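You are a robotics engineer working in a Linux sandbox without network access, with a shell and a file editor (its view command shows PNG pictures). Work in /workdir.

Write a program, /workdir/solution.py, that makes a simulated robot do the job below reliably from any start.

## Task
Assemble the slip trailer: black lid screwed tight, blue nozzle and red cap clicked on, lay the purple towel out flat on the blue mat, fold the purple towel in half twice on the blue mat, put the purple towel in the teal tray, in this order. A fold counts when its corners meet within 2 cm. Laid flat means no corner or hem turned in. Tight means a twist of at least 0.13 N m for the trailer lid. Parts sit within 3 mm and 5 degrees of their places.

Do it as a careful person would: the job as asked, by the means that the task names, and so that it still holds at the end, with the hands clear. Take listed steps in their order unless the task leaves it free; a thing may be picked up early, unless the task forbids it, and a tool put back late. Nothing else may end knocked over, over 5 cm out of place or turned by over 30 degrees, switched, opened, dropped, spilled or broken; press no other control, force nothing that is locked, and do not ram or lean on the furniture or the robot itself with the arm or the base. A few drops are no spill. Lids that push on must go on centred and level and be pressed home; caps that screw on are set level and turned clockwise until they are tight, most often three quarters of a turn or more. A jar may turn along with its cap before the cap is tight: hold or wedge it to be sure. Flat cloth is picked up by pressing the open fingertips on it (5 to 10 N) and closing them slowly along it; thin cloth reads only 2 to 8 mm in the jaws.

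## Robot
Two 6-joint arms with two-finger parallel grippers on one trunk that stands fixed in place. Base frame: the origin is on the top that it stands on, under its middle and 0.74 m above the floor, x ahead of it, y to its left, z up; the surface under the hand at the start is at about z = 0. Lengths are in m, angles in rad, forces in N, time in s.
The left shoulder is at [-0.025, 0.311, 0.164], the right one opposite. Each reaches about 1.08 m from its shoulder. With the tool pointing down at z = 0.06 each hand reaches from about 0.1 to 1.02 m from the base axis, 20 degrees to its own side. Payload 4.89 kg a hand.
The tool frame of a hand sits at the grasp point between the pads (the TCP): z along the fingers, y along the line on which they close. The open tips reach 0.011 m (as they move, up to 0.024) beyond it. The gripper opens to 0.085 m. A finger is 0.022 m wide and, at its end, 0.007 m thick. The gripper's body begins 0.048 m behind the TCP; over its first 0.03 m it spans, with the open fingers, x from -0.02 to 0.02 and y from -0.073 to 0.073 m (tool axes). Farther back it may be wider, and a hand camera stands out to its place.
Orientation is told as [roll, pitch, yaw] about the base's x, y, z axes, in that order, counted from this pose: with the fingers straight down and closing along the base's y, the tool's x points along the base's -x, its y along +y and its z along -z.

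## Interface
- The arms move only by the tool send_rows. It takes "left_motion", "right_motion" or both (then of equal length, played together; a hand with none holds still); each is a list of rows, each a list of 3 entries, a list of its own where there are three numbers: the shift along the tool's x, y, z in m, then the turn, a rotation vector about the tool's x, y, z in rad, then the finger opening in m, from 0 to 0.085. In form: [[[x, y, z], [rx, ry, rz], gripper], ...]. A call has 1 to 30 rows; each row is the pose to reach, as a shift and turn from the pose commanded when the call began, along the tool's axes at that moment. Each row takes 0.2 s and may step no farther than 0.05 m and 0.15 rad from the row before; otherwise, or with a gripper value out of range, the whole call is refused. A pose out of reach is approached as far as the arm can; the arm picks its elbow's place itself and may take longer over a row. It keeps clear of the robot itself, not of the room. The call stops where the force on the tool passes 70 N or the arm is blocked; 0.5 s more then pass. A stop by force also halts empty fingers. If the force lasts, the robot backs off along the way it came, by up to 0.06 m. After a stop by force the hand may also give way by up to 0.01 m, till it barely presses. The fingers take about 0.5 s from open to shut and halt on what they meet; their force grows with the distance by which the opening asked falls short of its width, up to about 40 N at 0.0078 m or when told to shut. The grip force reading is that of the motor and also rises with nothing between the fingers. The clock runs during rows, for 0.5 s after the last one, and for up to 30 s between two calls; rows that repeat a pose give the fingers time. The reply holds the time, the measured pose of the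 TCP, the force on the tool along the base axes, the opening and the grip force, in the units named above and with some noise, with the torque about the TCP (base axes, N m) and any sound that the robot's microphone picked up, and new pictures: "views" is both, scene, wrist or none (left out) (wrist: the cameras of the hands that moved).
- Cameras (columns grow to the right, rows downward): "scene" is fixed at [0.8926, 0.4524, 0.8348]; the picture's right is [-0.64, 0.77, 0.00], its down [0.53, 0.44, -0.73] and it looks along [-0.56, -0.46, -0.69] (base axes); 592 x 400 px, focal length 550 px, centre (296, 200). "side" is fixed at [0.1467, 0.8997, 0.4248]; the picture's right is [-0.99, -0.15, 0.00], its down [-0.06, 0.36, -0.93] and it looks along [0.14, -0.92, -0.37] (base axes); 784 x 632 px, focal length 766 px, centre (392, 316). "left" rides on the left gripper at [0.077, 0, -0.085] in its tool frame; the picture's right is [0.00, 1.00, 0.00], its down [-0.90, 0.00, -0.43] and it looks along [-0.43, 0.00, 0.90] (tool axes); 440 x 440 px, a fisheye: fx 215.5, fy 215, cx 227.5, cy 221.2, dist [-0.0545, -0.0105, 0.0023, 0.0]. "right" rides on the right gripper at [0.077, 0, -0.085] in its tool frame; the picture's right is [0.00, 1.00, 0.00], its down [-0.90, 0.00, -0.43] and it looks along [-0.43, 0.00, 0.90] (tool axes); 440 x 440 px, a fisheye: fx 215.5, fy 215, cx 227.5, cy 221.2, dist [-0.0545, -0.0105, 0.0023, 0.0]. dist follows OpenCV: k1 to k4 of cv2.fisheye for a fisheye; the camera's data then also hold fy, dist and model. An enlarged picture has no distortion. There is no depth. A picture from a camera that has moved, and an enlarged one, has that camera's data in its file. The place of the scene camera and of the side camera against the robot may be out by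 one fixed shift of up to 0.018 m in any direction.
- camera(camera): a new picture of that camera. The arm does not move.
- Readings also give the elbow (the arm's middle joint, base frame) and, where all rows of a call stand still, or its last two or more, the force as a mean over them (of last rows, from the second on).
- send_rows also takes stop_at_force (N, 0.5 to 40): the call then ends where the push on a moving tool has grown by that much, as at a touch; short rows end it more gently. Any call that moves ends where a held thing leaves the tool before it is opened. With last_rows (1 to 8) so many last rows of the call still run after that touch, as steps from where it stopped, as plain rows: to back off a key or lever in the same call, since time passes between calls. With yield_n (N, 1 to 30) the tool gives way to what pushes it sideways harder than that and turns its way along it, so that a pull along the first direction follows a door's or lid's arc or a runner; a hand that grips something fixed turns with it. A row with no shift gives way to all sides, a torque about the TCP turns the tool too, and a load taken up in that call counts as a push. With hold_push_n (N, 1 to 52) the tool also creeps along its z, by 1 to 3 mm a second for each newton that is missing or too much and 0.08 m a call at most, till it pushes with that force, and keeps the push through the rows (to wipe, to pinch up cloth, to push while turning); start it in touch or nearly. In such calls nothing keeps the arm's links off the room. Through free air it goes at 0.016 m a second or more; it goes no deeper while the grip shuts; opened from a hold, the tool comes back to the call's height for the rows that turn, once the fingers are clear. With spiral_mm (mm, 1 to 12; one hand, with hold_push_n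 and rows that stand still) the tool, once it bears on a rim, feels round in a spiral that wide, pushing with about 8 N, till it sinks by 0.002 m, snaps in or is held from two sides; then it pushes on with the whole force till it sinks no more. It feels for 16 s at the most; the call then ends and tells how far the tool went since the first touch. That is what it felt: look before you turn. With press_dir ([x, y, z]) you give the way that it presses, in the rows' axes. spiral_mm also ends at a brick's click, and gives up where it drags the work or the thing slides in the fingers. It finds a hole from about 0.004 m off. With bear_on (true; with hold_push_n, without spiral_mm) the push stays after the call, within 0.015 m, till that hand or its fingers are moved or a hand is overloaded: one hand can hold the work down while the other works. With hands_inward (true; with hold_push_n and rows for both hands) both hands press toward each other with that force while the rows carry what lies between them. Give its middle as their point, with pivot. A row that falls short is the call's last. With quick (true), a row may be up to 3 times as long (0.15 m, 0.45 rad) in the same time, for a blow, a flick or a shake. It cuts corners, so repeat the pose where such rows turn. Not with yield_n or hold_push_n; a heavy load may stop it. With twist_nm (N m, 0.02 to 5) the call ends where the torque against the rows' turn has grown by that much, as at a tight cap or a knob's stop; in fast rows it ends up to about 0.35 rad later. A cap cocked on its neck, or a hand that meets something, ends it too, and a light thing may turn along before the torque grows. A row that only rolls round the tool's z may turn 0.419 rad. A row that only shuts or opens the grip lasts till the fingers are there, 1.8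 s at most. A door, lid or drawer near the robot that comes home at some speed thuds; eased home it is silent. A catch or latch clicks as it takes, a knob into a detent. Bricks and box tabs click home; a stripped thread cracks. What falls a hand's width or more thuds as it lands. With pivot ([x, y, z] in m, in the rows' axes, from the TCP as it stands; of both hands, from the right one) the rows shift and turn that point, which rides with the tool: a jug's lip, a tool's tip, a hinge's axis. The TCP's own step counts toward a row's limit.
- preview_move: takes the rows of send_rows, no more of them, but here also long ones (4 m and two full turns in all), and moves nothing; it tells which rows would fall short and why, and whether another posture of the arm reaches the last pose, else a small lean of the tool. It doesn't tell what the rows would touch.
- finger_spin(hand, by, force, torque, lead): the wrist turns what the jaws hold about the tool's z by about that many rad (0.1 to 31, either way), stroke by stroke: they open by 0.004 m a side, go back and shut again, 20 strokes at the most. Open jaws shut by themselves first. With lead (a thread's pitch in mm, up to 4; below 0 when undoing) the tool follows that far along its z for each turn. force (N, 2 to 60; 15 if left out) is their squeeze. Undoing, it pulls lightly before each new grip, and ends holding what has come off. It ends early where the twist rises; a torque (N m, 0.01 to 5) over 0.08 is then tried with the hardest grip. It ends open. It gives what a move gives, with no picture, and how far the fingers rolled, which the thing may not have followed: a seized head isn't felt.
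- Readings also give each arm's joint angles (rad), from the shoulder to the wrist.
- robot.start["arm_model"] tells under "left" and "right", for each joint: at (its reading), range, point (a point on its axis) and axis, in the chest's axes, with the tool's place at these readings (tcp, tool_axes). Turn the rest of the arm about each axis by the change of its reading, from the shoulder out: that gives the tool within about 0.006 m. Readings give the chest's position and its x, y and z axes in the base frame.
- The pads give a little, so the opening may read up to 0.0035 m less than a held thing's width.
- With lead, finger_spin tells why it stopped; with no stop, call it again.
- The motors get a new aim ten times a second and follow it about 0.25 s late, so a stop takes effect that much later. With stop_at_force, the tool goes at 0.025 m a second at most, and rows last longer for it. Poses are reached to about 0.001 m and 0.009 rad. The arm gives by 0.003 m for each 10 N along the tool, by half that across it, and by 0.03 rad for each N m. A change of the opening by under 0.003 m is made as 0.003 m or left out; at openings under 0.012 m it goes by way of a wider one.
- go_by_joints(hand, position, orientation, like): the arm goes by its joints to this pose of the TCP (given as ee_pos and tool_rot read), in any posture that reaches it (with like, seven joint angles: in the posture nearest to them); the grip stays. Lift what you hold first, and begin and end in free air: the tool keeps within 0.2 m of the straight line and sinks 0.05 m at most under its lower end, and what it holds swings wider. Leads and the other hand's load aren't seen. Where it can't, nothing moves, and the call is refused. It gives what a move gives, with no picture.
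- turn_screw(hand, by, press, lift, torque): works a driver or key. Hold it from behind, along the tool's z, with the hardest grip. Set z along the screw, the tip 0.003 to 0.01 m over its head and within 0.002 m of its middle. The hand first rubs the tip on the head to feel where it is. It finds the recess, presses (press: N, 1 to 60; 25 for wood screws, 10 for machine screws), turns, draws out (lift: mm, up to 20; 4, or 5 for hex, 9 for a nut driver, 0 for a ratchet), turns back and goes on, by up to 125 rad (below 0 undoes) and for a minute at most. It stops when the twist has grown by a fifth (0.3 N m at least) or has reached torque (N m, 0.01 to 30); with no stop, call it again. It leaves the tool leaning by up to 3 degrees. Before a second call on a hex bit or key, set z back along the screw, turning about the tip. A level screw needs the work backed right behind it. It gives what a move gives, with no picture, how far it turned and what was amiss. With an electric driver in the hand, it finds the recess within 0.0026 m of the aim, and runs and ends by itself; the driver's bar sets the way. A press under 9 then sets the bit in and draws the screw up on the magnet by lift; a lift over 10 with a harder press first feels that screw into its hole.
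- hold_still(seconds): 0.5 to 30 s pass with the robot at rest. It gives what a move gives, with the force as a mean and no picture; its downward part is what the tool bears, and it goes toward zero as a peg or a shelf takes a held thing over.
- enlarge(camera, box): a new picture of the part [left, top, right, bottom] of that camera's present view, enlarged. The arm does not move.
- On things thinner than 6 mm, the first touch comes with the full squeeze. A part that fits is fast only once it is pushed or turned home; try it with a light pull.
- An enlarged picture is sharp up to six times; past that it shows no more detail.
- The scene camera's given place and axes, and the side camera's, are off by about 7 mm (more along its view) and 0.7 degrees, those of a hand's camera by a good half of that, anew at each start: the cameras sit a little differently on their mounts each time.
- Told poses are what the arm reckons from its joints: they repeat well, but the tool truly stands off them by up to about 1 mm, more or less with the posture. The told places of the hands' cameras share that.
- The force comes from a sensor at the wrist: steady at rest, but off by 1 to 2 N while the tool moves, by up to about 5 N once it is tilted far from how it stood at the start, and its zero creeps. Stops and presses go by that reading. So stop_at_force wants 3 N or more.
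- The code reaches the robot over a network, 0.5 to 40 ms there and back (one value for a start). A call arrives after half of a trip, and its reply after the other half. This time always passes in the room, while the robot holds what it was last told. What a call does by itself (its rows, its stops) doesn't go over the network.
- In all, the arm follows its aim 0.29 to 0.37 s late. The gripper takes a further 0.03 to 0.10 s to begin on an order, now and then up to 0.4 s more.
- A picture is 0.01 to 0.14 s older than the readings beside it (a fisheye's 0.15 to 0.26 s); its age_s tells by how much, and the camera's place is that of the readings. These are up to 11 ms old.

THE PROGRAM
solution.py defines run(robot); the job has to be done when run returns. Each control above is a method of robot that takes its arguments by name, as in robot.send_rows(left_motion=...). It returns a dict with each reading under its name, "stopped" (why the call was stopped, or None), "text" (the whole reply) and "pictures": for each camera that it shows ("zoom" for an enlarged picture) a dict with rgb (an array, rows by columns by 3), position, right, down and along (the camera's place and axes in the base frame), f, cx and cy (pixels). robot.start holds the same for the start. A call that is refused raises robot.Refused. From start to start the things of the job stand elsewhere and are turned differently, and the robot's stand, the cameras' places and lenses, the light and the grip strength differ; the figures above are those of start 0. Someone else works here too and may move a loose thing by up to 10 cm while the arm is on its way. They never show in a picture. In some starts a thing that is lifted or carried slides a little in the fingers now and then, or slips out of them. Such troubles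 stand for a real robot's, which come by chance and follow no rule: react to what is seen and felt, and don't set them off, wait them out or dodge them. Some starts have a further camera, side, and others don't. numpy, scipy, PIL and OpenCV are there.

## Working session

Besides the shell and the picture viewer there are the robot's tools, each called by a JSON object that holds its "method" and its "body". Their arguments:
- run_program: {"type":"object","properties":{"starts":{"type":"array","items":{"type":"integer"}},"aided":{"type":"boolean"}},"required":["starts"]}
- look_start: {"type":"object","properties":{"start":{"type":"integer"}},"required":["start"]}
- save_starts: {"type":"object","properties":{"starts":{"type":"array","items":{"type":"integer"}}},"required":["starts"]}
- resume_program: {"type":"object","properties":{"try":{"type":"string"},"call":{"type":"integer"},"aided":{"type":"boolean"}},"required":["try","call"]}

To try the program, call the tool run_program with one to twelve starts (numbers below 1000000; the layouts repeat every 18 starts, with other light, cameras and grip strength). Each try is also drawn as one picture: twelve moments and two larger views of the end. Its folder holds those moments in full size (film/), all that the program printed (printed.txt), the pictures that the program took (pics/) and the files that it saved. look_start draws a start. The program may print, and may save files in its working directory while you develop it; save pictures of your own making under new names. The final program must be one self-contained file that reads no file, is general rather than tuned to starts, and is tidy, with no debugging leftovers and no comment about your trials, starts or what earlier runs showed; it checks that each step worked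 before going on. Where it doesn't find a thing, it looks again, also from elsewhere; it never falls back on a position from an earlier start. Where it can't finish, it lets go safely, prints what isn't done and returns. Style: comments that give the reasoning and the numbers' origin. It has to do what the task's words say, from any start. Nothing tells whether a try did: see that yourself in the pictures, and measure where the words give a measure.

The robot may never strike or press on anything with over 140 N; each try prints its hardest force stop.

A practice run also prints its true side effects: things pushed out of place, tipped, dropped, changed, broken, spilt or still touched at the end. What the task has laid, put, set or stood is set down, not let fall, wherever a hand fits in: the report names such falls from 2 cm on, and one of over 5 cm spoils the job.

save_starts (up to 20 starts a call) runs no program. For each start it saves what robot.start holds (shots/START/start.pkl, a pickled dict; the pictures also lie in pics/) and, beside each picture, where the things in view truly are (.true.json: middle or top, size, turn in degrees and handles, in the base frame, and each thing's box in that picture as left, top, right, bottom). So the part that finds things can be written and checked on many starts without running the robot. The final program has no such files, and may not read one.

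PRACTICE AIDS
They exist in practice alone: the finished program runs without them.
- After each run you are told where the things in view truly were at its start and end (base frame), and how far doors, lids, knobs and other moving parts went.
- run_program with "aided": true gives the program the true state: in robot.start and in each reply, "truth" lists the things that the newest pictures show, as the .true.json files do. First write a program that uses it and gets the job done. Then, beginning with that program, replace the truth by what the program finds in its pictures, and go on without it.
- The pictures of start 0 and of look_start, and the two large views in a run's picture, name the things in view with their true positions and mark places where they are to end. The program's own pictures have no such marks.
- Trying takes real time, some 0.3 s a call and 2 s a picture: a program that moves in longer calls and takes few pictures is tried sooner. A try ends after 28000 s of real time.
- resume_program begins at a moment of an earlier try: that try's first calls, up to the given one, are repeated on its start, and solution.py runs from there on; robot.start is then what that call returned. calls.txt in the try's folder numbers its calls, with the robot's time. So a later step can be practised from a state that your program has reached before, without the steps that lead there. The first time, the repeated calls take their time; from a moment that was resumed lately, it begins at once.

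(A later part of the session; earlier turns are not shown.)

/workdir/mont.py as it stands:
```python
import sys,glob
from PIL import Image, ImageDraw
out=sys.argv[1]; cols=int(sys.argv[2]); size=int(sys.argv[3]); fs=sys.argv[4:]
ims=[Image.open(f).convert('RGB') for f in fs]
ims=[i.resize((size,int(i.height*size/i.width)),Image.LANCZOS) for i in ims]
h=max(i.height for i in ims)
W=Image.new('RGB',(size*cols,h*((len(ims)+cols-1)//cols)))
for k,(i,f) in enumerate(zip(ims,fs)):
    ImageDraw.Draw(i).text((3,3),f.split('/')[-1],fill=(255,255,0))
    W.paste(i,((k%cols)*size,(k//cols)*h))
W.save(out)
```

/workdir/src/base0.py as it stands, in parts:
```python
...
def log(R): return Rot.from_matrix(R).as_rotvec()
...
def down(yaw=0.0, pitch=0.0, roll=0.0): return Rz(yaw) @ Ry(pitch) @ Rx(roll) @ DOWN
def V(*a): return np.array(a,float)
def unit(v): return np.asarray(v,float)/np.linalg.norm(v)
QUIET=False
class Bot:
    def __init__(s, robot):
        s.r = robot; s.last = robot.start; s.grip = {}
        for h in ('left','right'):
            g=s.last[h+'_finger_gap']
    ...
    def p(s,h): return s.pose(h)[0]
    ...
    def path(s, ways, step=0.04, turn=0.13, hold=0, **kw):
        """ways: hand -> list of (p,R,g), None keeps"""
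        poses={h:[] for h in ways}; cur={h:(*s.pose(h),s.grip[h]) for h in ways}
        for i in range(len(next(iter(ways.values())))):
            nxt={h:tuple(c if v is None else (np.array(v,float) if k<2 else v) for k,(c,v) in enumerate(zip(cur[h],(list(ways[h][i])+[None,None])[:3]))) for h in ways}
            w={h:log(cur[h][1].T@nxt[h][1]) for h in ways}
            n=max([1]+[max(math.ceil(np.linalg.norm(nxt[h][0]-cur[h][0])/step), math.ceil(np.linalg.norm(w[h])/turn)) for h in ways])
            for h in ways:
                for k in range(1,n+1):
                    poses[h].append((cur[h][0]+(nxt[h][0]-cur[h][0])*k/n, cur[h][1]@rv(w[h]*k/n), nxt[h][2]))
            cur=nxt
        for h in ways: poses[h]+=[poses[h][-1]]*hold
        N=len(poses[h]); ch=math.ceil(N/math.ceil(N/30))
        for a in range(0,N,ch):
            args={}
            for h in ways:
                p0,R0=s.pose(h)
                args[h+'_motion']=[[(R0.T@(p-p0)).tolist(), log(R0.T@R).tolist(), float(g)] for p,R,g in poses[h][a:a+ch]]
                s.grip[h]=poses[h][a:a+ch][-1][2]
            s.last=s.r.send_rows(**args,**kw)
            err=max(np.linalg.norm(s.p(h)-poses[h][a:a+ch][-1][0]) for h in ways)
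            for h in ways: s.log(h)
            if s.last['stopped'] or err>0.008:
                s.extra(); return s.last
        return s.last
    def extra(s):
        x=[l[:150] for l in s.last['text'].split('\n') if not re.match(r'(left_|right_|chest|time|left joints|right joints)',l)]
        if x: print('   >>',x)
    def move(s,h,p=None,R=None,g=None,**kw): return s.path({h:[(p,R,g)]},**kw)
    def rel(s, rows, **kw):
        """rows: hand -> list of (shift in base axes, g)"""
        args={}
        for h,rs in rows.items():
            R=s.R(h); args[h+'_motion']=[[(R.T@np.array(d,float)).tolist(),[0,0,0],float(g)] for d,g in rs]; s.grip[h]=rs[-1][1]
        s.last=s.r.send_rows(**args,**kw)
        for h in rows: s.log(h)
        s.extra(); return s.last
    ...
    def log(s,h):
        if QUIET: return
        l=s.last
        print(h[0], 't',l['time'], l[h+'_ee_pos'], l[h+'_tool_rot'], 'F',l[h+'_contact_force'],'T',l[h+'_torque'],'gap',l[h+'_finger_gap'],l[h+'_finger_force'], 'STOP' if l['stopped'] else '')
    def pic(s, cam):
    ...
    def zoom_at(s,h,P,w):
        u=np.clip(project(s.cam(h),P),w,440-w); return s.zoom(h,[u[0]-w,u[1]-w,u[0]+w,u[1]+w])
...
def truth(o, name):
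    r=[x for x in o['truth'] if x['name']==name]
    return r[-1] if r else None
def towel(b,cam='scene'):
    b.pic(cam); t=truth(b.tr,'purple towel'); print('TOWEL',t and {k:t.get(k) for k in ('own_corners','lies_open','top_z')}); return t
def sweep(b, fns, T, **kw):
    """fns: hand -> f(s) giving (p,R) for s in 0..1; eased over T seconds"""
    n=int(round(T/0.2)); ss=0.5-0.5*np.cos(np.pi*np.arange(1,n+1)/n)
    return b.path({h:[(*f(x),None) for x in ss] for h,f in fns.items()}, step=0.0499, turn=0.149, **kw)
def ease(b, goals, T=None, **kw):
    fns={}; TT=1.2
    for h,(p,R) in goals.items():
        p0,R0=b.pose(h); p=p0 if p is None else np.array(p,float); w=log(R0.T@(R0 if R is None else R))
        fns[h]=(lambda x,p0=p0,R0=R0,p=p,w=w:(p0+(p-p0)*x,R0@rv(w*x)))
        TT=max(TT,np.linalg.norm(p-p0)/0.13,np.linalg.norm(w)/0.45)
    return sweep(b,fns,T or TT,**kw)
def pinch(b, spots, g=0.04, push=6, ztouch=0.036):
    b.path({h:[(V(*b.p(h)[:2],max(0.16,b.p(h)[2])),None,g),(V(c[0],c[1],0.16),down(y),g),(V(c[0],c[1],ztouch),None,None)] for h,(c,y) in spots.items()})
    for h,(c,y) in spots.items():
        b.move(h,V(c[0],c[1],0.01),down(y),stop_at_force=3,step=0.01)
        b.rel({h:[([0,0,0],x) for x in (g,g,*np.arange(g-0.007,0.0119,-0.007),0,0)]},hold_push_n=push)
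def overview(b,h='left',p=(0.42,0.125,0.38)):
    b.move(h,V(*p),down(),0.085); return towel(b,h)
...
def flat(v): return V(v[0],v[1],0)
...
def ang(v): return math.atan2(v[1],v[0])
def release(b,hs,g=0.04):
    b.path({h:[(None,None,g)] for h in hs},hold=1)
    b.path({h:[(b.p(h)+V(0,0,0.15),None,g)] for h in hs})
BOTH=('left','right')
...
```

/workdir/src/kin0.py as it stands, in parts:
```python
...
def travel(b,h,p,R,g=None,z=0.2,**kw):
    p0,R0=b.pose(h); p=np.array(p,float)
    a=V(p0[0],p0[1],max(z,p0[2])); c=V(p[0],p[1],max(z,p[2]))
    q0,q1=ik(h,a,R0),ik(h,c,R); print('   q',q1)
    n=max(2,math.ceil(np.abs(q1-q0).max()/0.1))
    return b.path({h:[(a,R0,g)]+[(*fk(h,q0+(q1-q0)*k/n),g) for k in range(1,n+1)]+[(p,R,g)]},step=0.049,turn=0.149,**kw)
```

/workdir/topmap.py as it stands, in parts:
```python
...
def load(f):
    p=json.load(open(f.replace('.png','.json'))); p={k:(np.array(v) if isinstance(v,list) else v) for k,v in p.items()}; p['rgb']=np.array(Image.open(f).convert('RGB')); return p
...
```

View /workdir/v/m.png

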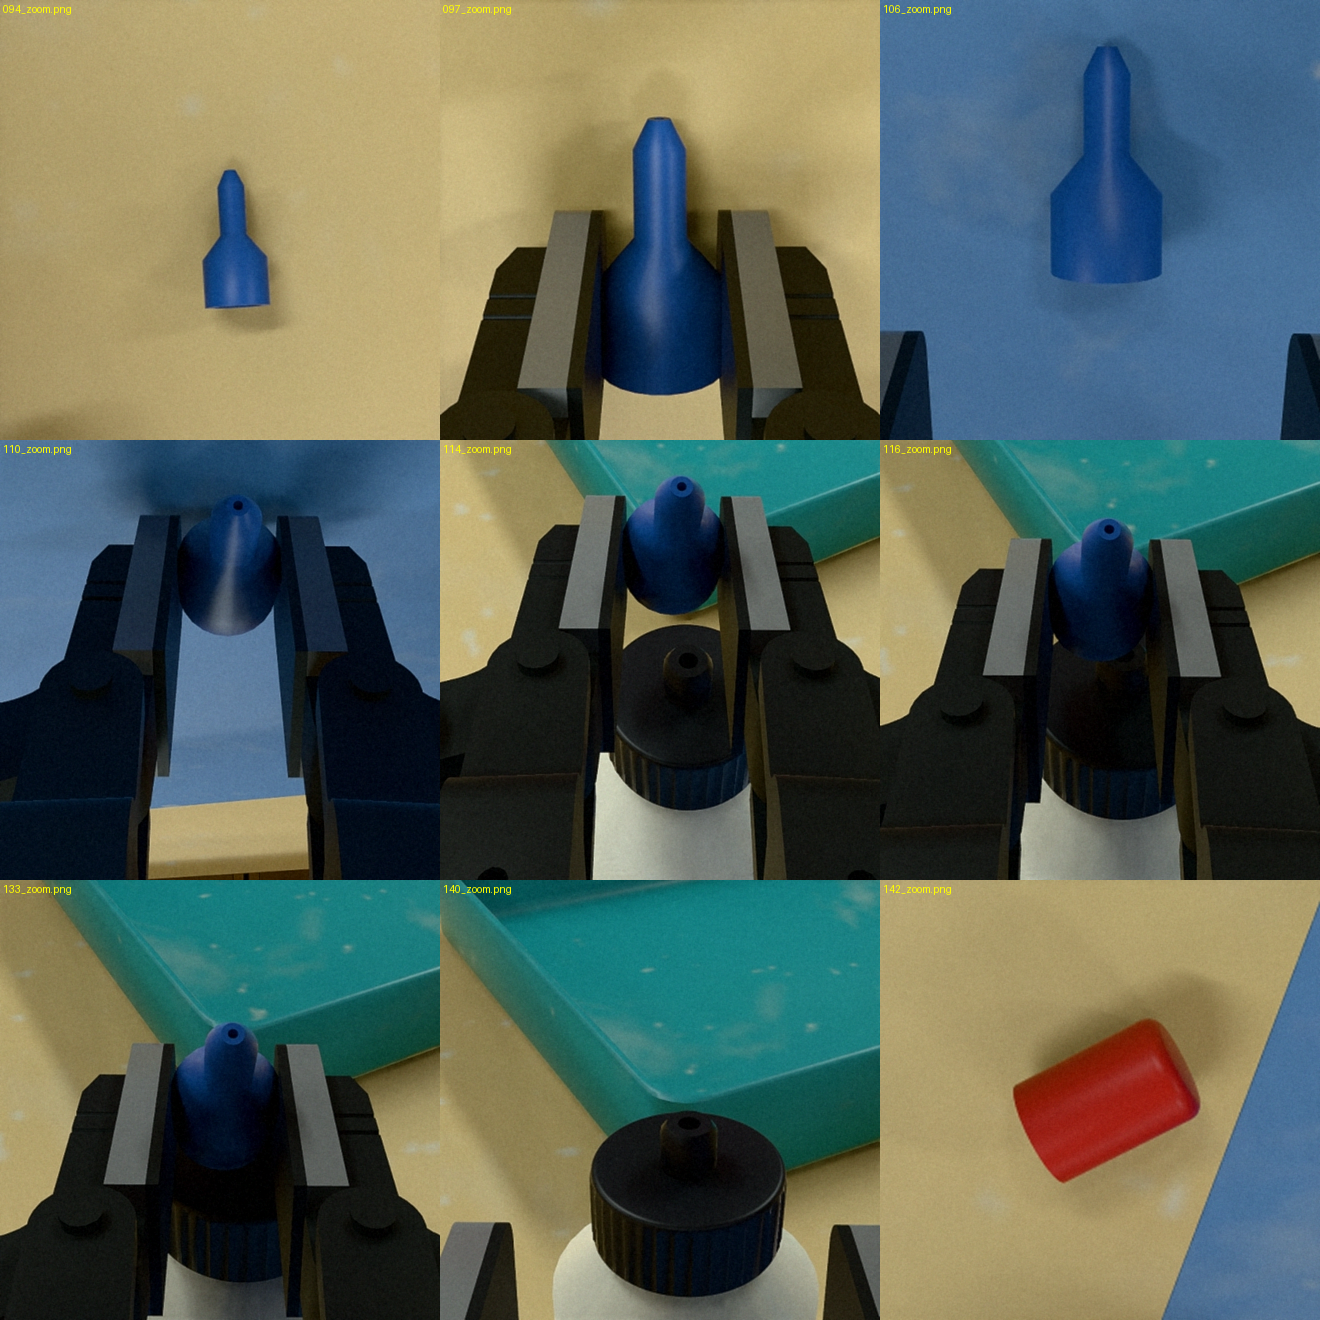

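```bash
cd /workdir
python3 - <<'E'
import json,glob
for s in range(18):
    T={}
    for f in glob.glob(f'shots/{s}/pics/*.true.json'):
        for t in json.load(open(f))['things']:
            if t['name']=='teal tray' and 'top' in t: continue
            T[t['name']]=t
    g=lambda n:(T[n].get('centre') or T[n].get('top'))[:2] if n in T else None
    print(s,'mat',g('blue mat'),'bot',g('slip trailer bottle'),'lid',g('trailer lid'),'noz',g('trailer nozzle'),'cap',g('nozzle cap'),'tray',g('teal tray'),T['teal tray']['yaw'])
E
cat runs/004_start2/printed.txt | grep TOWEL
```

```text
0 mat [0.42, 0.125] bot [0.543, -0.162] lid [0.409, -0.198] noz [0.233, -0.135] cap [0.278, -0.233] tray [0.489, -0.382] 5.0
1 mat [0.37, 0.125] bot [0.511, -0.189] lid [0.213, -0.176] noz [0.337, -0.222] cap [0.248, -0.225] tray [0.42, -0.414] 15.0
2 mat [0.42, 0.125] bot [0.579, -0.176] lid [0.358, -0.207] noz [0.222, -0.265] cap [0.487, -0.168] tray [0.451, -0.405] 14.0
3 mat [0.42, 0.125] bot [0.501, -0.186] lid [0.402, -0.205] noz [0.348, -0.168] cap [0.301, -0.201] tray [0.417, -0.397] 13.0
4 mat [0.37, 0.075] bot [0.427, -0.225] lid [0.155, -0.22] noz [0.309, -0.23] cap [0.501, -0.227] tray [0.361, -0.447] -11.0
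5 mat [0.37, 0.075] bot [0.235, -0.223] lid [0.553, -0.229] noz [0.389, -0.249] cap [0.485, -0.272] tray [0.339, -0.437] 6.0
6 mat [0.42, 0.025] bot [0.625, -0.283] lid [0.452, -0.262] noz [0.363, -0.27] cap [0.515, -0.31] tray [0.343, -0.499] 19.0
7 mat [0.42, 0.075] bot [0.562, -0.212] lid [0.438, -0.245] noz [0.335, -0.245] cap [0.179, -0.233] tray [0.364, -0.431] -11.0
8 mat [0.42, 0.175] bot [0.584, -0.116] lid [0.16, -0.069] noz [0.245, -0.153] cap [0.453, -0.114] tray [0.527, -0.344] -26.0
9 mat [0.42, 0.125] bot [0.577, -0.177] lid [0.484, -0.202] noz [0.269, -0.23] cap [0.358, -0.189] tray [0.41, -0.389] 2.0
10 mat [0.37, 0.025] bot [0.557, -0.267] lid [0.434, -0.293] noz [0.37, -0.292] cap [0.268, -0.334] tray [0.316, -0.5] -7.0
11 mat [0.42, 0.125] bot [0.305, -0.176] lid [0.515, -0.187] noz [0.213, -0.283] cap [0.462, -0.167] tray [0.499, -0.397] 3.0
12 mat [0.37, 0.075] bot [0.412, -0.202] lid [0.564, -0.235] noz [0.271, -0.261] cap [0.481, -0.23] tray [0.459, -0.417] -2.0
TOWEL {'own_corners': [[0.459, -0.078, 0.003], [0.41, 0.051, 0.233], [0.4, 0.007, 0.454], [0.382, 0.008, 0.082]], 'lies_open': 0.1, 'top_z': 0.455}
TOWEL {'own_corners': [[0.457, -0.05, 0.006], [0.407, 0.275, 0.003], [0.398, 0.407, 0.093], [0.424, 0.144, 0.003]], 'lies_open': 0.34, 'top_z': 0.094}
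TOWEL {'own_corners': [[0.538, -0.063, 0.28], [0.514, 0.25, 0.06], [0.539, 0.376, 0.283], [0.541, 0.053, 0.071]], 'lies_open': 0.21, 'top_z': 0.284}
TOWEL {'own_corners': [[0.538, -0.111, 0.279], [0.524, 0.22, 0.073], [0.539, 0.376, 0.283], [0.544, 0.038, 0.084]], 'lies_open': 0.16, 'top_z': 0.284}
TOWEL {'own_corners': [[0.28, -0.111, 0.019], [0.478, 0.217, 0.003], [0.289, 0.378, 0.027], [0.469, 0.039, 0.012]], 'lies_open': 0.56, 'top_z': 0.028}
TOWEL {'own_corners': [[0.27, -0.115, 0.007], [0.478, 0.217, 0.003], [0.273, 0.374, 0.018], [0.469, 0.039, 0.012]], 'lies_open': 0.58, 'top_z': 0.028}Traceback (most recent call last):
  File "<stdin>", line 9, in <module>
KeyError: 'teal tray'
```

```bash
cd /workdir && cat > exp/e11.py <<'E'
def corners(b,cam='scene'): return np.array(towel(b,cam)['own_corners'])
def run(robot):
    b=Bot(robot); t=truth(robot.start,'purple towel'); C=np.array(t['own_corners']); M=np.array(truth(robot.start,'blue mat')['top'])
    pinch(b,{'left':(C[2]+V(-0.02,0.002,0),0.0)})
    ease(b,{'left':(V(0.33,M[1]+0.03,0.52),None)})
    ease(b,{'left':(M+V(0.0,-0.16,0.52),down(np.pi/2))})
    ease(b,{'left':(M+V(0.0,-0.16,0.47),None)})
    p0=b.p('left')
    sweep(b,{'left':lambda s:(p0+V(0,0.39*s,-0.36*s**1.2),down(np.pi/2))},4)
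    b.move('right',V(M[0],M[1]-0.17,0.25),down(-np.pi/2),0.04); C=corners(b,'right')
    d=unit(flat(C[0]-b.p('left')))
    pinch(b,{'right':(C[0]-0.022*d,ang(d))})
    ease(b,{'left':(M+V(0.17,0.22,0.3),down(np.pi/2)),'right':(M+V(0.17,-0.215,0.3),down(-np.pi/2))})
    ease(b,{h:(flat(b.p(h))+V(0,0,0.235),None) for h in BOTH})
    ease(b,{h:(flat(b.p(h))+V(-0.24,0,0.035),None) for h in BOTH},T=3)
    release(b,['right'])
    b.move('right',M+V(0.05,-0.08,0.25),down(-0.5)); C=corners(b,'right')
    L=b.p('left'); k=min((1,3),key=lambda k:abs(np.linalg.norm(flat(C[k]-L))-0.375))
    d=unit(unit(flat(C[k]-C[0]))+unit(flat(C[k]-C[2])))
    pinch(b,{'right':(C[k]-0.022*d,ang(d))})
    ease(b,{'left':(M+V(-0.06,0.175,0.34),down(np.pi/4)),'right':(M+V(-0.06,-0.175,0.34),down(-np.pi/4))})
    corners(b); 
    ease(b,{h:(flat(b.p(h))+V(0,0,0.27),None) for h in BOTH})
    ease(b,{h:(flat(b.p(h))+V(0.26,0,0.03),None) for h in BOTH},T=3.6)
    corners(b)
    release(b,BOTH)
    b.move('right',V(0.45,-0.3,0.3),down())
    overview(b,p=M+V(0.05,0,0.36))
E
cat src/base0.py src/kin0.py exp/e11.py > solution.py
```

```text
(no output)
```

{"method": "run_program", "body": {"starts": [3,9,11,0], "aided": true}}

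```text
start 3: the program ran to its end; ended at 77 s after 32 calls; force stops 0; side effects: none; picture: runs/012_start3/film.png
truly, at the start (base frame, m): slip trailer bottle middle [0.501, -0.186, 0.042], turned -41.0 degrees; trailer lid middle [0.402, -0.205, 0.013], turned 78.0 degrees; trailer nozzle middle [0.348, -0.168, 0.007], turned 51.0 degrees; nozzle cap middle [0.301, -0.201, 0.008], turned -13.0 degrees; purple towel middle [0.3, 0.172, 0.021], its own corners [[0.219, 0.154, 0.003], [0.323, 0.248, 0.004], [0.432, 0.155, 0.003], [0.239, 0.074, 0.003]], 29% lying open; blue mat top [0.42, 0.125, 0.0], turned -90.0 degrees; teal tray top [0.417, -0.397, 0.004], turned -77.0 degrees; teal tray middle [0.417, -0.397, 0.02], turned 13.0 degrees; clay pat middle [0.86, -0.2, 0.134], turned -79.0 degrees; clay pat middle [0.86, -0.275, 0.134], turned -79.0 degrees
truly, at the end (base frame, m): slip trailer bottle middle [0.501, -0.186, 0.042], turned -41.0 degrees; trailer lid middle [0.402, -0.205, 0.013], turned 78.0 degrees; trailer nozzle middle [0.348, -0.168, 0.007], turned 51.0 degrees; nozzle cap middle [0.301, -0.201, 0.008], turned -13.0 degrees; purple towel middle [0.443, 0.224, 0.011], its own corners [[0.36, -0.005, 0.009], [0.432, 0.373, 0.003], [0.628, 0.349, 0.004], [0.529, 0.204, 0.015]], 44% lying open; blue mat top [0.42, 0.125, 0.0], turned -90.0 degrees; teal tray top [0.417, -0.397, 0.004], turned -77.0 degrees; teal tray middle [0.417, -0.397, 0.02], turned 13.0 degrees; clay pat middle [0.86, -0.275, 0.134], turned -79.0 degrees; clay pat middle [0.86, -0.35, 0.134], turned -81.0 degrees
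truly, parts that move: clay scale tare button slides from 0 (shut) to 2 (open) mm: -0 at the start, -0 to -0 on the way, -0 at the end
561, 0.043, 0.017]], 'lies_open': 0.56, 'top_z': 0.025}
r t 50.2 [0.541, 0.0479, 0.0364] [0.004, -0.007, -0.196] F [0.5, 0.2, 0.2] T [-0.06, 0.06, 0.02] gap 0.04 0.1 
r t 51.6 [0.5402, 0.0474, 0.0268] [0.0, -0.004, -0.188] F [0.4, -0.6, 1.3] T [0.0, 0.08, 0.0] gap 0.04 0.6 STOP
   >> ["stopped in row 3 (right hand): the force on the tool changed by as much as was asked; the commanded pose now lies on the row's line, as far along as t"]
r t 59.1 [0.5399, 0.048, 0.0274] [0.009, -0.002, -0.188] F [0.6, 1.2, 6.1] T [0.0, 0.02, -0.01] gap 0.0016 2.7 
l t 60.4 [0.3505, 0.3391, 0.0815] [0.005, -0.007, 1.456] F [0.3, -0.5, -0.2] T [0.05, 0.01, 0.05] gap 0.0044 24.8 STOP
r t 60.4 [0.5127, 0.0333, 0.0723] [0.005, 0.0, -0.281] F [0.4, 0.4, 0.0] T [-0.09, 0.06, 0.0] gap 0.0004 0.1 STOP
   >> ['stopped in row 4 (right hand): the held thing left the tool; the commanded pose is now the measured one']
TOWEL {'own_corners': [[0.362, -0.115, 0.016], [0.542, 0.228, 0.004], [0.353, 0.361, 0.064], [0.566, 0.054, 0.016]], 'lies_open': 0.57, 'top_z': 0.068}
l t 62.7 [0.3506, 0.339, 0.2697] [0.005, -0.005, 1.456] F [0.1, -0.4, -0.5] T [0.04, 0.01, 0.05] gap 0.0044 25.3 
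r t 62.7 [0.5125, 0.0337, 0.2696] [0.004, 0.0, -0.281] F [0.0, 0.1, 0.0] T [-0.06, 0.01, -0.01] gap 0.0004 0.1 
l t 67.2 [0.6106, 0.3393, 0.0309] [0.005, -0.005, 1.454] F [-0.2, -0.3, 1.4] T [0.04, 0.06, 0.04] gap 0.0044 25.1 
r t 67.2 [0.7678, 0.0356, 0.0371] [0.049, -0.052, -0.237] F [-28.2, -6.4, 13.0] T [0.98, -2.19, 1.32] gap 0.0008 1.1 
TOWEL {'own_corners': [[0.36, -0.005, 0.008], [0.432, 0.373, 0.003], [0.614, 0.362, 0.014], [0.53, 0.204, 0.015]], 'lies_open': 0.43, 'top_z': 0.039}
l t 68.7 [0.6107, 0.3393, 0.0307] [0.005, -0.005, 1.454] F [0.3, -0.5, -0.1] T [0.08, 0.03, 0.01] gap 0.0404 0.0 
r t 68.7 [0.7679, 0.0323, 0.0346] [0.016, -0.065, -0.228] F [-28.3, -13.9, 10.2] T [-0.04, -2.27, 1.62] gap 0.0387 0.0 
l t 70.2 [0.6106, 0.3388, 0.1802] [0.005, -0.005, 1.454] F [-0.1, 0.0, -0.4] T [0.01, -0.02, 0.0] gap 0.0404 0.1 
r t 70.2 [0.7826, 0.0321, 0.1798] [0.001, -0.002, -0.277] F [-0.3, 0.1, 0.2] T [-0.02, -0.04, 0.0] gap 0.04 0.1 
r t 73.5 [0.4481, -0.2984, 0.2995] [0.004, -0.004, -0.004] F [0.3, 0.4, -0.1] T [-0.09, 0.04, -0.01] gap 0.04 0.0 
l t 76.6 [0.4698, 0.125, 0.3596] [0.004, -0.005, 0.004] F [0.1, -0.5, -0.5] T [0.09, 0.03, 0.01] gap 0.0852 0.0 
TOWEL {'own_corners': [[0.36, -0.005, 0.009], [0.432, 0.373, 0.003], [0.628, 0.349, 0.004], [0.529, 0.204, 0.015]], 'lies_open': 0.44, 'top_z': 0.036}

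start 9: the program ran to its end; ended at 78 s after 32 calls; force stops 0; side effects: none; picture: runs/012_start9/film.png
truly, at the start (base frame, m): slip trailer bottle middle [0.577, -0.177, 0.042], turned -120.0 degrees; trailer lid middle [0.484, -0.202, 0.013], turned 88.0 degrees; trailer nozzle middle [0.269, -0.23, 0.007], turned -109.0 degrees; nozzle cap middle [0.358, -0.189, 0.008], turned 177.0 degrees; purple towel middle [0.3, 0.172, 0.021], its own corners [[0.219, 0.154, 0.003], [0.323, 0.248, 0.004], [0.432, 0.155, 0.003], [0.239, 0.074, 0.003]], 29% lying open; blue mat top [0.42, 0.125, 0.0], turned -90.0 degrees; teal tray top [0.41, -0.389, 0.004], turned -88.0 degrees; teal tray middle [0.41, -0.389, 0.02], turned 2.0 degrees; clay pat middle [0.86, -0.2, 0.134], turned -79.0 degrees; round sponge middle [0.87, -0.46, 0.134]; clay pat middle [0.86, -0.275, 0.134], turned -79.0 degrees
truly, at the end (base frame, m): slip trailer bottle middle [0.577, -0.177, 0.042], turned -120.0 degrees; trailer lid middle [0.484, -0.202, 0.013], turned 88.0 degrees; trailer nozzle middle [0.269, -0.23, 0.007], turned -109.0 degrees; nozzle cap middle [0.358, -0.189, 0.008], turned 177.0 degrees; purple towel middle [0.443, 0.228, 0.011], its own corners [[0.332, 0.012, 0.009], [0.384, 0.358, 0.012], [0.63, 0.344, 0.004], [0.544, 0.181, 0.008]], 46% lying open; blue mat top [0.42, 0.125, 0.0], turned -90.0 degrees; teal tray top [0.41, -0.389, 0.004], turned -88.0 degrees; teal tray middle [0.41, -0.389, 0.02], turned 2.0 degrees; clay pat middle [0.86, -0.275, 0.134], turned -79.0 degrees; clay pat middle [0.86, -0.35, 0.134], turned -81.0 degrees
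truly, parts that move: clay scale tare button slides from 0 (shut) to 2 (open) mm: -0 at the start, -0 to -0 on the way, -0 at the end
 0.017], [0.556, 0.032, 0.008]], 'lies_open': 0.58, 'top_z': 0.024}
r t 51.2 [0.5339, 0.036, 0.0356] [0.005, 0.0, -0.197] F [0.8, -0.3, 0.2] T [0.04, 0.12, 0.01] gap 0.04 0.1 
r t 52.6 [0.5346, 0.0368, 0.0264] [0.004, 0.002, -0.197] F [1.1, -0.6, 1.7] T [0.15, 0.09, -0.01] gap 0.04 0.2 STOP
   >> ["stopped in row 3 (right hand): the force on the tool changed by as much as was asked; the commanded pose now lies on the row's line, as far along as t"]
r t 60.0 [0.5345, 0.037, 0.0274] [0.003, 0.003, -0.196] F [0.6, 0.1, 5.3] T [0.24, 0.08, 0.0] gap 0.0012 3.2 
l t 61.5 [0.3525, 0.3362, 0.0866] [0.005, -0.009, 1.44] F [-0.8, 0.0, -0.2] T [-0.02, -0.16, 0.04] gap 0.0043 26.4 STOP
r t 61.5 [0.5039, 0.0211, 0.0783] [0.002, 0.002, -0.295] F [1.1, -0.4, 0.4] T [0.07, 0.16, 0.0] gap 0.0004 0.1 STOP
   >> ['stopped in row 4 (right hand): the held thing left the tool; the commanded pose is now the measured one']
TOWEL {'own_corners': [[0.349, -0.12, 0.011], [0.532, 0.217, 0.003], [0.355, 0.357, 0.069], [0.562, 0.042, 0.008]], 'lies_open': 0.58, 'top_z': 0.072}
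l t 63.6 [0.3523, 0.3358, 0.2696] [0.005, -0.007, 1.438] F [-0.2, 0.1, -0.4] T [-0.01, -0.06, 0.05] gap 0.0043 26.9 
r t 63.6 [0.5043, 0.0214, 0.2704] [0.002, 0.002, -0.297] F [0.7, -1.2, 0.0] T [0.17, 0.09, 0.0] gap 0.0 0.0 
l t 68.0 [0.6125, 0.3366, 0.0309] [0.005, -0.007, 1.438] F [-1.3, 0.1, 2.2] T [0.01, -0.04, 0.04] gap 0.0043 26.8 
r t 68.0 [0.763, 0.0218, 0.0356] [0.012, -0.035, -0.288] F [-12.1, -3.7, 11.3] T [0.05, -1.13, 0.29] gap 0.0 0.1 
TOWEL {'own_corners': [[0.332, 0.012, 0.008], [0.385, 0.358, 0.013], [0.615, 0.358, 0.014], [0.544, 0.181, 0.008]], 'lies_open': 0.47, 'top_z': 0.035}
l t 70.4 [0.6125, 0.3366, 0.0306] [0.007, -0.007, 1.438] F [-0.5, 0.5, 1.1] T [-0.05, -0.11, 0.01] gap 0.04 0.1 
r t 70.4 [0.763, 0.0218, 0.0352] [0.01, -0.049, -0.279] F [-2.8, 0.6, -0.1] T [-0.08, -0.21, 0.19] gap 0.04 0.0 
l t 71.9 [0.6122, 0.3364, 0.1802] [0.005, -0.007, 1.438] F [-0.7, 0.1, 0.3] T [-0.01, -0.09, -0.01] gap 0.0404 0.1 
r t 71.9 [0.7716, 0.0203, 0.179] [0.002, -0.002, -0.293] F [0.5, -0.8, -0.1] T [0.12, 0.09, 0.0] gap 0.0404 0.0 
r t 75.0 [0.4498, -0.299, 0.3007] [0.0, 0.002, -0.005] F [0.8, -0.7, 0.6] T [0.12, 0.12, 0.02] gap 0.0404 0.1 
l t 78.2 [0.4694, 0.1258, 0.3595] [0.003, -0.007, 0.002] F [-0.3, 0.0, 0.1] T [0.0, -0.02, -0.03] gap 0.0852 0.0 
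TOWEL {'own_corners': [[0.332, 0.012, 0.009], [0.384, 0.358, 0.012], [0.63, 0.344, 0.004], [0.544, 0.181, 0.008]], 'lies_open': 0.46, 'top_z': 0.034}

start 11: the program ran to its end; ended at 78 s after 32 calls; force stops 1, the hardest at 70 N; side effects: none; picture: runs/012_start11/film.png
truly, at the start (base frame, m): slip trailer bottle middle [0.305, -0.176, 0.042], turned -87.0 degrees; trailer lid middle [0.515, -0.187, 0.013], turned -126.0 degrees; trailer nozzle middle [0.213, -0.283, 0.007], turned -98.0 degrees; nozzle cap middle [0.462, -0.167, 0.008], turned 176.0 degrees; purple towel middle [0.3, 0.172, 0.021], its own corners [[0.219, 0.154, 0.003], [0.323, 0.248, 0.004], [0.432, 0.155, 0.003], [0.239, 0.074, 0.003]], 29% lying open; blue mat top [0.42, 0.125, 0.0], turned -90.0 degrees; teal tray top [0.499, -0.397, 0.004], turned -87.0 degrees; teal tray middle [0.499, -0.397, 0.02], turned 3.0 degrees
truly, at the end (base frame, m): slip trailer bottle middle [0.305, -0.176, 0.042], turned -87.0 degrees; trailer lid middle [0.515, -0.187, 0.013], turned -126.0 degrees; trailer nozzle middle [0.213, -0.283, 0.007], turned -98.0 degrees; nozzle cap middle [0.462, -0.167, 0.008], turned 176.0 degrees; purple towel middle [0.442, 0.229, 0.011], its own corners [[0.345, 0.007, 0.02], [0.384, 0.358, 0.017], [0.628, 0.345, 0.004], [0.534, 0.197, 0.016]], 44% lying open; blue mat top [0.42, 0.125, 0.0], turned -90.0 degrees; teal tray top [0.499, -0.397, 0.004], turned -87.0 degrees; teal tray middle [0.499, -0.397, 0.02], turned 3.0 degrees; clay pat middle [0.86, -0.275, 0.134], turned -79.0 degrees; clay pat middle [0.86, -0.35, 0.134], turned -81.0 degrees
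truly, parts that move: clay scale tare button slides from 0 (shut) to 2 (open) mm: -0 at the start, -0 to -0 on the way, -0 at the end
.0274] [0.003, -0.004, -0.197] F [0.2, 0.1, 1.7] T [0.01, 0.06, 0.01] gap 0.0401 0.0 STOP
   >> ["stopped in row 3 (right hand): the force on the tool changed by as much as was asked; the commanded pose now lies on the row's line, as far along as t"]
r t 60.3 [0.5405, 0.0455, 0.0283] [0.009, 0.002, -0.197] F [1.8, 2.4, 6.3] T [-0.02, 0.14, 0.01] gap 0.0003 2.5 
l t 61.9 [0.3517, 0.3361, 0.0881] [0.002, 0.0, 1.44] F [-0.3, 0.7, 0.0] T [-0.13, -0.08, 0.07] gap 0.0041 34.5 STOP
r t 61.9 [0.5091, 0.0288, 0.0785] [0.005, 0.0, -0.296] F [0.4, 0.3, -0.2] T [-0.05, 0.07, 0.01] gap 0.0 0.1 STOP
   >> ['stopped in row 4 (right hand): the held thing left the tool; the commanded pose is now the measured one']
TOWEL {'own_corners': [[0.361, -0.113, 0.021], [0.541, 0.229, 0.003], [0.355, 0.355, 0.072], [0.567, 0.053, 0.016]], 'lies_open': 0.57, 'top_z': 0.075}
l t 64.0 [0.3513, 0.3361, 0.2697] [0.002, 0.0, 1.438] F [0.0, 0.6, -0.8] T [-0.1, -0.02, 0.07] gap 0.0041 34.7 
r t 64.0 [0.509, 0.0288, 0.2698] [0.005, 0.0, -0.296] F [1.1, 0.1, -0.1] T [-0.03, 0.15, -0.01] gap 0.0 0.0 
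l t 68.3 [0.6117, 0.3371, 0.0312] [0.002, 0.0, 1.438] F [-0.6, -0.6, 1.4] T [0.02, 0.03, 0.08] gap 0.0041 34.5 
r t 68.3 [0.7652, 0.0291, 0.0358] [0.023, -0.051, -0.276] F [-22.2, -6.7, 11.8] T [0.13, -1.81, 0.68] gap 0.0 0.0 
TOWEL {'own_corners': [[0.345, 0.007, 0.019], [0.394, 0.356, 0.028], [0.615, 0.356, 0.016], [0.535, 0.196, 0.016]], 'lies_open': 0.44, 'top_z': 0.039}
l t 69.7 [0.6115, 0.3371, 0.0304] [0.002, 0.0, 1.438] F [0.3, -0.4, 0.7] T [0.04, 0.02, 0.01] gap 0.0401 0.0 
r t 69.7 [0.7651, 0.0284, 0.035] [0.007, -0.059, -0.258] F [-22.8, -8.0, 10.4] T [-0.43, -1.94, 1.35] gap 0.0388 0.1 
l t 71.1 [0.6124, 0.337, 0.1276] [-0.003, -0.002, 1.438] F [-0.1, 0.2, -0.1] T [-0.05, -0.03, 0.01] gap 0.0401 0.1 STOP
r t 71.1 [0.7724, 0.0273, 0.1204] [-0.009, -0.019, -0.271] F [-0.3, -0.8, -2.7] T [-0.09, 0.09, 0.0] gap 0.0394 0.1 STOP
   >> ['stops so far: 1, the hardest at 70 N', 'stopped in row 4 (right hand): the force on the tool passed its limit at 70 N (the readings are from after the stop); the commanded pose is now the me']
r t 74.4 [0.4477, -0.2989, 0.2988] [0.005, -0.01, -0.002] F [0.9, 0.1, -0.3] T [-0.01, 0.13, 0.01] gap 0.0401 0.0 
l t 77.7 [0.4689, 0.1247, 0.3605] [0.0, 0.002, 0.0] F [0.0, 0.5, 0.0] T [-0.07, 0.0, 0.01] gap 0.0847 0.0 
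TOWEL {'own_corners': [[0.345, 0.007, 0.02], [0.384, 0.358, 0.017], [0.628, 0.345, 0.004], [0.534, 0.197, 0.016]], 'lies_open': 0.44, 'top_z': 0.037}

start 0: the program ran to its end; ended at 73 s after 32 calls; force stops 0; side effects: none; picture: runs/012_start0/film.png
truly, at the start (base frame, m): slip trailer bottle middle [0.543, -0.162, 0.042], turned 14.0 degrees; trailer lid middle [0.409, -0.198, 0.013], turned -108.0 degrees; trailer nozzle middle [0.233, -0.135, 0.007], turned -75.0 degrees; nozzle cap middle [0.278, -0.233, 0.008], turned 59.0 degrees; purple towel middle [0.3, 0.172, 0.021], its own corners [[0.219, 0.154, 0.003], [0.323, 0.248, 0.004], [0.432, 0.155, 0.003], [0.239, 0.075, 0.003]], 29% lying open; blue mat top [0.42, 0.125, 0.0], turned -90.0 degrees; teal tray top [0.489, -0.382, 0.004], turned -85.0 degrees; teal tray middle [0.489, -0.382, 0.02], turned 5.0 degrees
truly, at the end (base frame, m): slip trailer bottle middle [0.543, -0.162, 0.042], turned 14.0 degrees; trailer lid middle [0.409, -0.198, 0.013], turned -108.0 degrees; trailer nozzle middle [0.233, -0.135, 0.007], turned -75.0 degrees; nozzle cap middle [0.278, -0.233, 0.008], turned 59.0 degrees; purple towel middle [0.443, 0.22, 0.011], its own corners [[0.368, -0.011, 0.01], [0.374, 0.365, 0.005], [0.63, 0.347, 0.003], [0.526, 0.209, 0.015]], 45% lying open; blue mat top [0.42, 0.125, 0.0], turned -90.0 degrees; teal tray top [0.489, -0.382, 0.004], turned -85.0 degrees; teal tray middle [0.489, -0.382, 0.02], turned 5.0 degrees; clay pat middle [0.86, -0.275, 0.134], turned -79.0 degrees; clay pat middle [0.86, -0.35, 0.134], turned -81.0 degrees
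truly, parts that move: clay scale tare button slides from 0 (shut) to 2 (open) mm: -0 at the start, -0 to -0 on the way, -0 at the end
, 0.003], [0.351, 0.364, 0.02], [0.563, 0.041, 0.016]], 'lies_open': 0.58, 'top_z': 0.022}
r t 51.3 [0.541, 0.0455, 0.0359] [0.0, 0.005, -0.201] F [-0.3, 0.2, 0.9] T [-0.02, -0.04, 0.02] gap 0.0397 0.0 
r t 52.6 [0.5413, 0.0456, 0.0268] [0.0, 0.005, -0.201] F [-0.2, -0.4, 3.1] T [-0.01, 0.04, 0.01] gap 0.04 0.3 STOP
   >> ["stopped in row 3 (right hand): the force on the tool changed by as much as was asked; the commanded pose now lies on the row's line, as far along as t"]
r t 55.5 [0.5411, 0.046, 0.0282] [0.004, 0.0, -0.199] F [-2.2, 1.0, 5.4] T [0.06, 0.05, 0.0] gap 0.0 31.9 
l t 57.0 [0.3513, 0.338, 0.0814] [0.004, 0.0, 1.459] F [0.2, -0.6, -0.8] T [0.06, 0.02, 0.05] gap 0.0041 40.3 STOP
r t 57.0 [0.5134, 0.031, 0.0725] [0.0, 0.002, -0.288] F [-0.2, 0.5, -0.2] T [-0.07, -0.02, 0.0] gap 0.0 32.0 STOP
   >> ['stopped in row 4 (right hand): the held thing left the tool; the commanded pose is now the measured one']
TOWEL {'own_corners': [[0.364, -0.118, 0.014], [0.542, 0.224, 0.003], [0.354, 0.357, 0.066], [0.569, 0.052, 0.016]], 'lies_open': 0.58, 'top_z': 0.069}
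l t 59.3 [0.3511, 0.3383, 0.2701] [0.004, 0.0, 1.457] F [0.1, -1.0, -0.9] T [0.13, 0.0, 0.05] gap 0.0041 39.8 
r t 59.3 [0.5131, 0.0308, 0.2701] [0.0, 0.002, -0.288] F [-0.3, 0.1, 0.2] T [-0.01, -0.03, 0.0] gap 0.0 32.3 
l t 63.7 [0.6116, 0.3383, 0.0309] [0.004, 0.0, 1.457] F [-0.7, -0.5, 1.3] T [0.03, 0.04, 0.06] gap 0.0041 39.5 
r t 63.7 [0.7672, 0.0331, 0.0383] [0.052, -0.058, -0.241] F [-31.4, -5.3, 17.1] T [1.13, -2.49, 1.46] gap 0.0 32.5 
TOWEL {'own_corners': [[0.368, -0.011, 0.01], [0.376, 0.366, 0.005], [0.614, 0.357, 0.016], [0.527, 0.21, 0.015]], 'lies_open': 0.45, 'top_z': 0.036}
l t 65.2 [0.6117, 0.3383, 0.0304] [0.004, 0.0, 1.457] F [0.2, -0.1, 0.1] T [0.0, 0.01, 0.0] gap 0.04 0.1 
r t 65.2 [0.7671, 0.0295, 0.035] [0.021, -0.071, -0.236] F [-32.7, -14.2, 12.3] T [0.15, -2.7, 1.75] gap 0.0392 0.0 
l t 66.7 [0.6112, 0.3389, 0.1798] [0.004, 0.0, 1.457] F [-0.2, -0.5, -0.1] T [0.08, -0.01, -0.01] gap 0.04 0.0 
r t 66.7 [0.7849, 0.0305, 0.1795] [-0.002, 0.0, -0.288] F [-0.3, -0.4, 0.5] T [0.06, -0.05, 0.0] gap 0.04 0.0 
r t 70.0 [0.4501, -0.2999, 0.299] [0.007, -0.002, -0.001] F [0.0, 0.3, 0.5] T [-0.04, 0.01, 0.0] gap 0.04 0.1 
l t 73.2 [0.4695, 0.1248, 0.3602] [0.0, -0.005, 0.004] F [0.2, -0.5, -0.3] T [0.05, 0.04, -0.01] gap 0.0853 0.0 
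TOWEL {'own_corners': [[0.368, -0.011, 0.01], [0.374, 0.365, 0.005], [0.63, 0.347, 0.003], [0.526, 0.209, 0.015]], 'lies_open': 0.45, 'top_z': 0.036}
```

```bash
cd /workdir; ls -la --time-style=full-iso runs | tail -5
```

```text
drwxr-xr-x  4 agent agent 4096 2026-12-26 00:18:14.361164081 +0000 011_start2
drwxr-xr-x  4 agent agent 4096 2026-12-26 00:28:26.949186471 +0000 012_start0
drwxr-xr-x  4 agent agent 4096 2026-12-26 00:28:52.917187420 +0000 012_start11
drwxr-xr-x  4 agent agent 4096 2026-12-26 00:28:41.245186994 +0000 012_start3
drwxr-xr-x  4 agent agent 4096 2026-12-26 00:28:41.717187011 +0000 012_start9
```

```bash
cd /workdir && ls runs/012_start0/pics; cat runs/012_start0/calls.txt | cut -c1-100; python3 mont.py v/m.png 3 500 runs/012_start{0,9,3}/pics/0[01]*_right.png; python3 mont.py v/m.png 3 480 $(ls runs/012_start{0,9,3}/pics/*_right.png | grep -v /000_)
```

```text
000_left.json
000_left.png
000_right.json
000_right.png
000_scene.json
000_scene.png
000_side.json
000_side.png
012_right.json
012_right.png
026_right.json
026_right.png
033_scene.json
033_scene.png
037_scene.json
037_scene.png
043_left.json
043_left.png
1 3.4 s send_rows
2 4.8 s send_rows
3 8.5 s send_rows
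4 13.1 s send_rows
5 17.2 s send_rows
6 19.1 s send_rows
7 23.8 s send_rows
8 27.1 s send_rows
9 27.2 s camera
10 29.5 s send_rows
11 30.9 s send_rows
12 34.6 s send_rows
13 37.9 s send_rows
14 39.8 s send_rows
15 43.6 s send_rows
16 44.9 s send_rows
17 46.4 s send_rows
18 48.9 s send_rows
19 48.9 s camera
20 51.3 s send_rows
21 52.6 s send_rows
22 55.5 s send_rows
23 57.0 s send_rows
24 57.0 s camera
25 59.3 s send_rows
26 63.7 s send_rows
27 63.7 s camera
28 65.2 s send_rows
29 66.7 s send_rows
30 70.0 s send_rows
31 73.2 s send_rows
32 73.2 s camera
```

View /workdir/v/m.png

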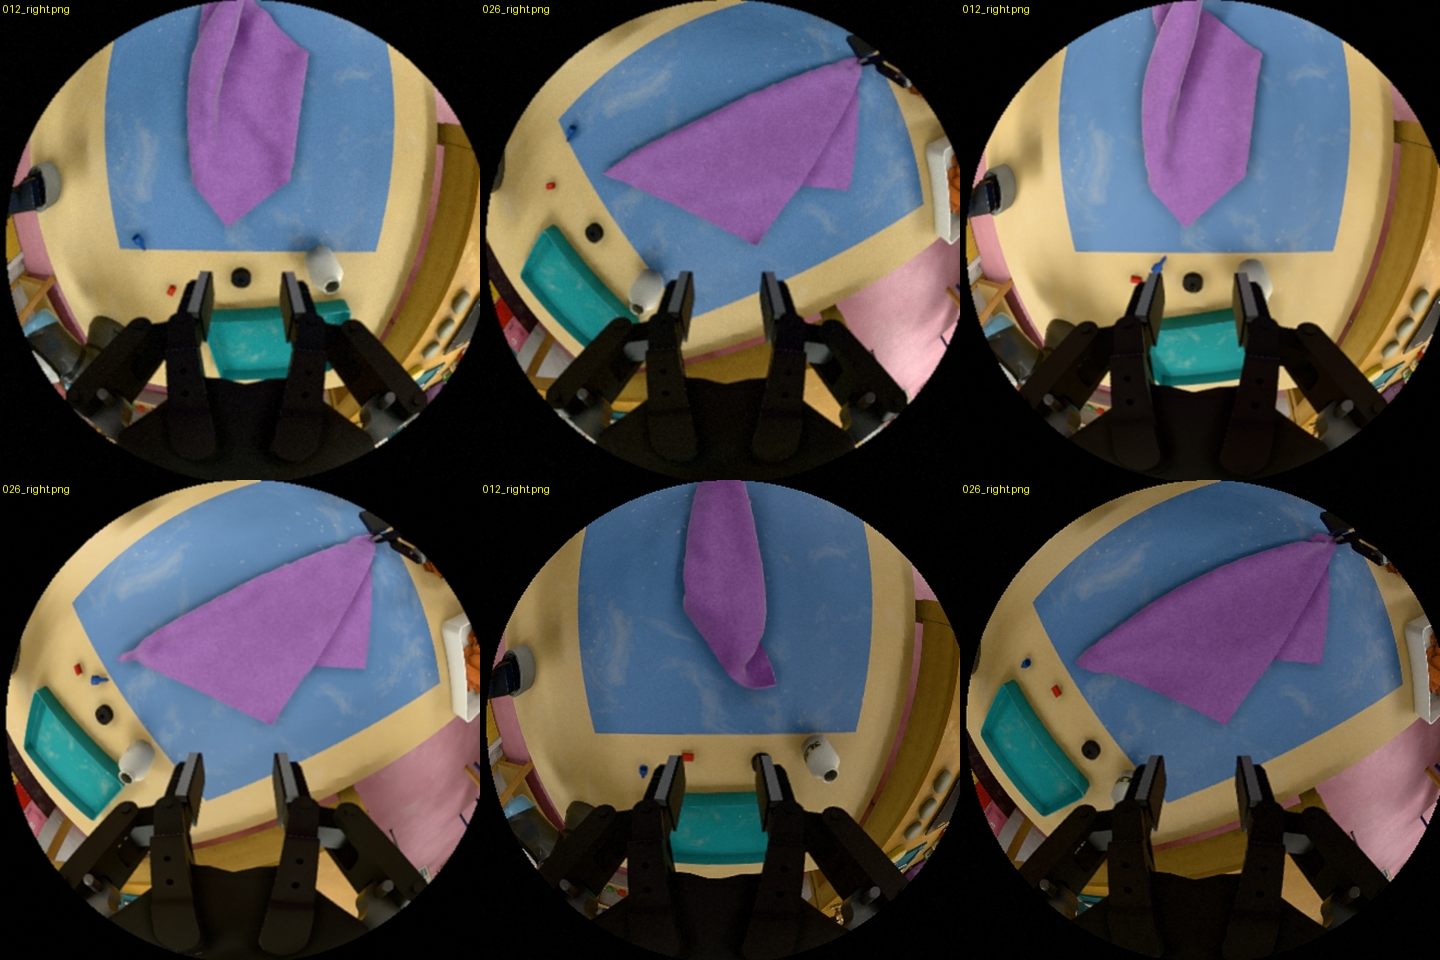

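```bash
cd /workdir
python3 - <<'E'
s=open('src/base0.py').read()
s=s.replace("QUIET=False\n","QUIET=False\n_LOG=open('log.txt','w') if __name__!='base0' else None\ndef say(*a): print(*a,file=_LOG,flush=True)\nclass Halt(Exception): pass\n")
s=s.replace("print(h[0], 't'","say(h[0], 't'").replace("if x: print('   >>',x)","if x: say('   >>',x)").replace("print('   q',q1)","say('   q',q1)")
s=s.replace("""                s.extra(); return s.last
        return s.last""","""                s.extra()
                if not kw: raise Halt(str(s.last['stopped'])+' err %.3f'%err)
                return s.last
        return s.last""")
s=s.replace("print('TOWEL',t and {k:t.get(k) for k in ('own_corners','lies_open','top_z')})","print('TOWEL',t and [t.get(k) for k in ('own_corners','lies_open','top_z')])")
s+="def corners(b,cam='scene'): return np.array(towel(b,cam)['own_corners'])\n"
open('src/base0.py','w').write(s)
E
cat > exp/e12.py <<'E'
def run(robot):
    b=Bot(robot); h='right'; M=V(0.42,0.125,0)
    for inset,g,slow in ((0.022,0.04,1),(0.032,0.04,0),(0.024,0.028,0),(0.03,0.032,0)):
        C=corners(b,'right'); k=3
        d=unit(unit(flat(C[k]-C[0]))+unit(flat(C[k]-C[2]))); c=C[k]-inset*d; y=ang(d)
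        b.path({h:[(V(c[0],c[1],0.1),down(y),g),(V(c[0],c[1],0.036),None,None)]})
        b.move(h,V(c[0],c[1],0.01),down(y),stop_at_force=3,step=0.01)
        if slow:
            for gs in ((g,g),(0.033,0.026),(0.019,0.012),(0,0)):
                b.rel({h:[([0,0,0],x) for x in gs]},hold_push_n=6); b.zoom_at(h,flat(c),60)
        else:
            b.zoom_at(h,flat(c),60)
            b.rel({h:[([0,0,0],x) for x in (g,g,*np.arange(g-0.007,0.0119,-0.007),0,0)]},hold_push_n=6); b.zoom_at(h,flat(c),60)
        g0=b.last['right_finger_gap']
        b.move(h,b.p(h)+V(0,0,0.04),hold=2,views='wrist'); b.zoom_at(h,b.p(h)-V(0,0,0.02),60)
        print(inset,g,'gap',g0,b.last['right_finger_gap'],b.last['right_finger_force'],b.last['time'])
        b.move(h,V(c[0],c[1],0.03),views='wrist'); b.move(h,g=0.04,hold=1); b.move(h,V(c[0],c[1],0.12),hold=2); b.zoom_at(h,flat(c),60)
    corners(b,'right')
E
cat src/base0.py src/kin0.py exp/e12.py > solution.py
```

```text
(no output)
```

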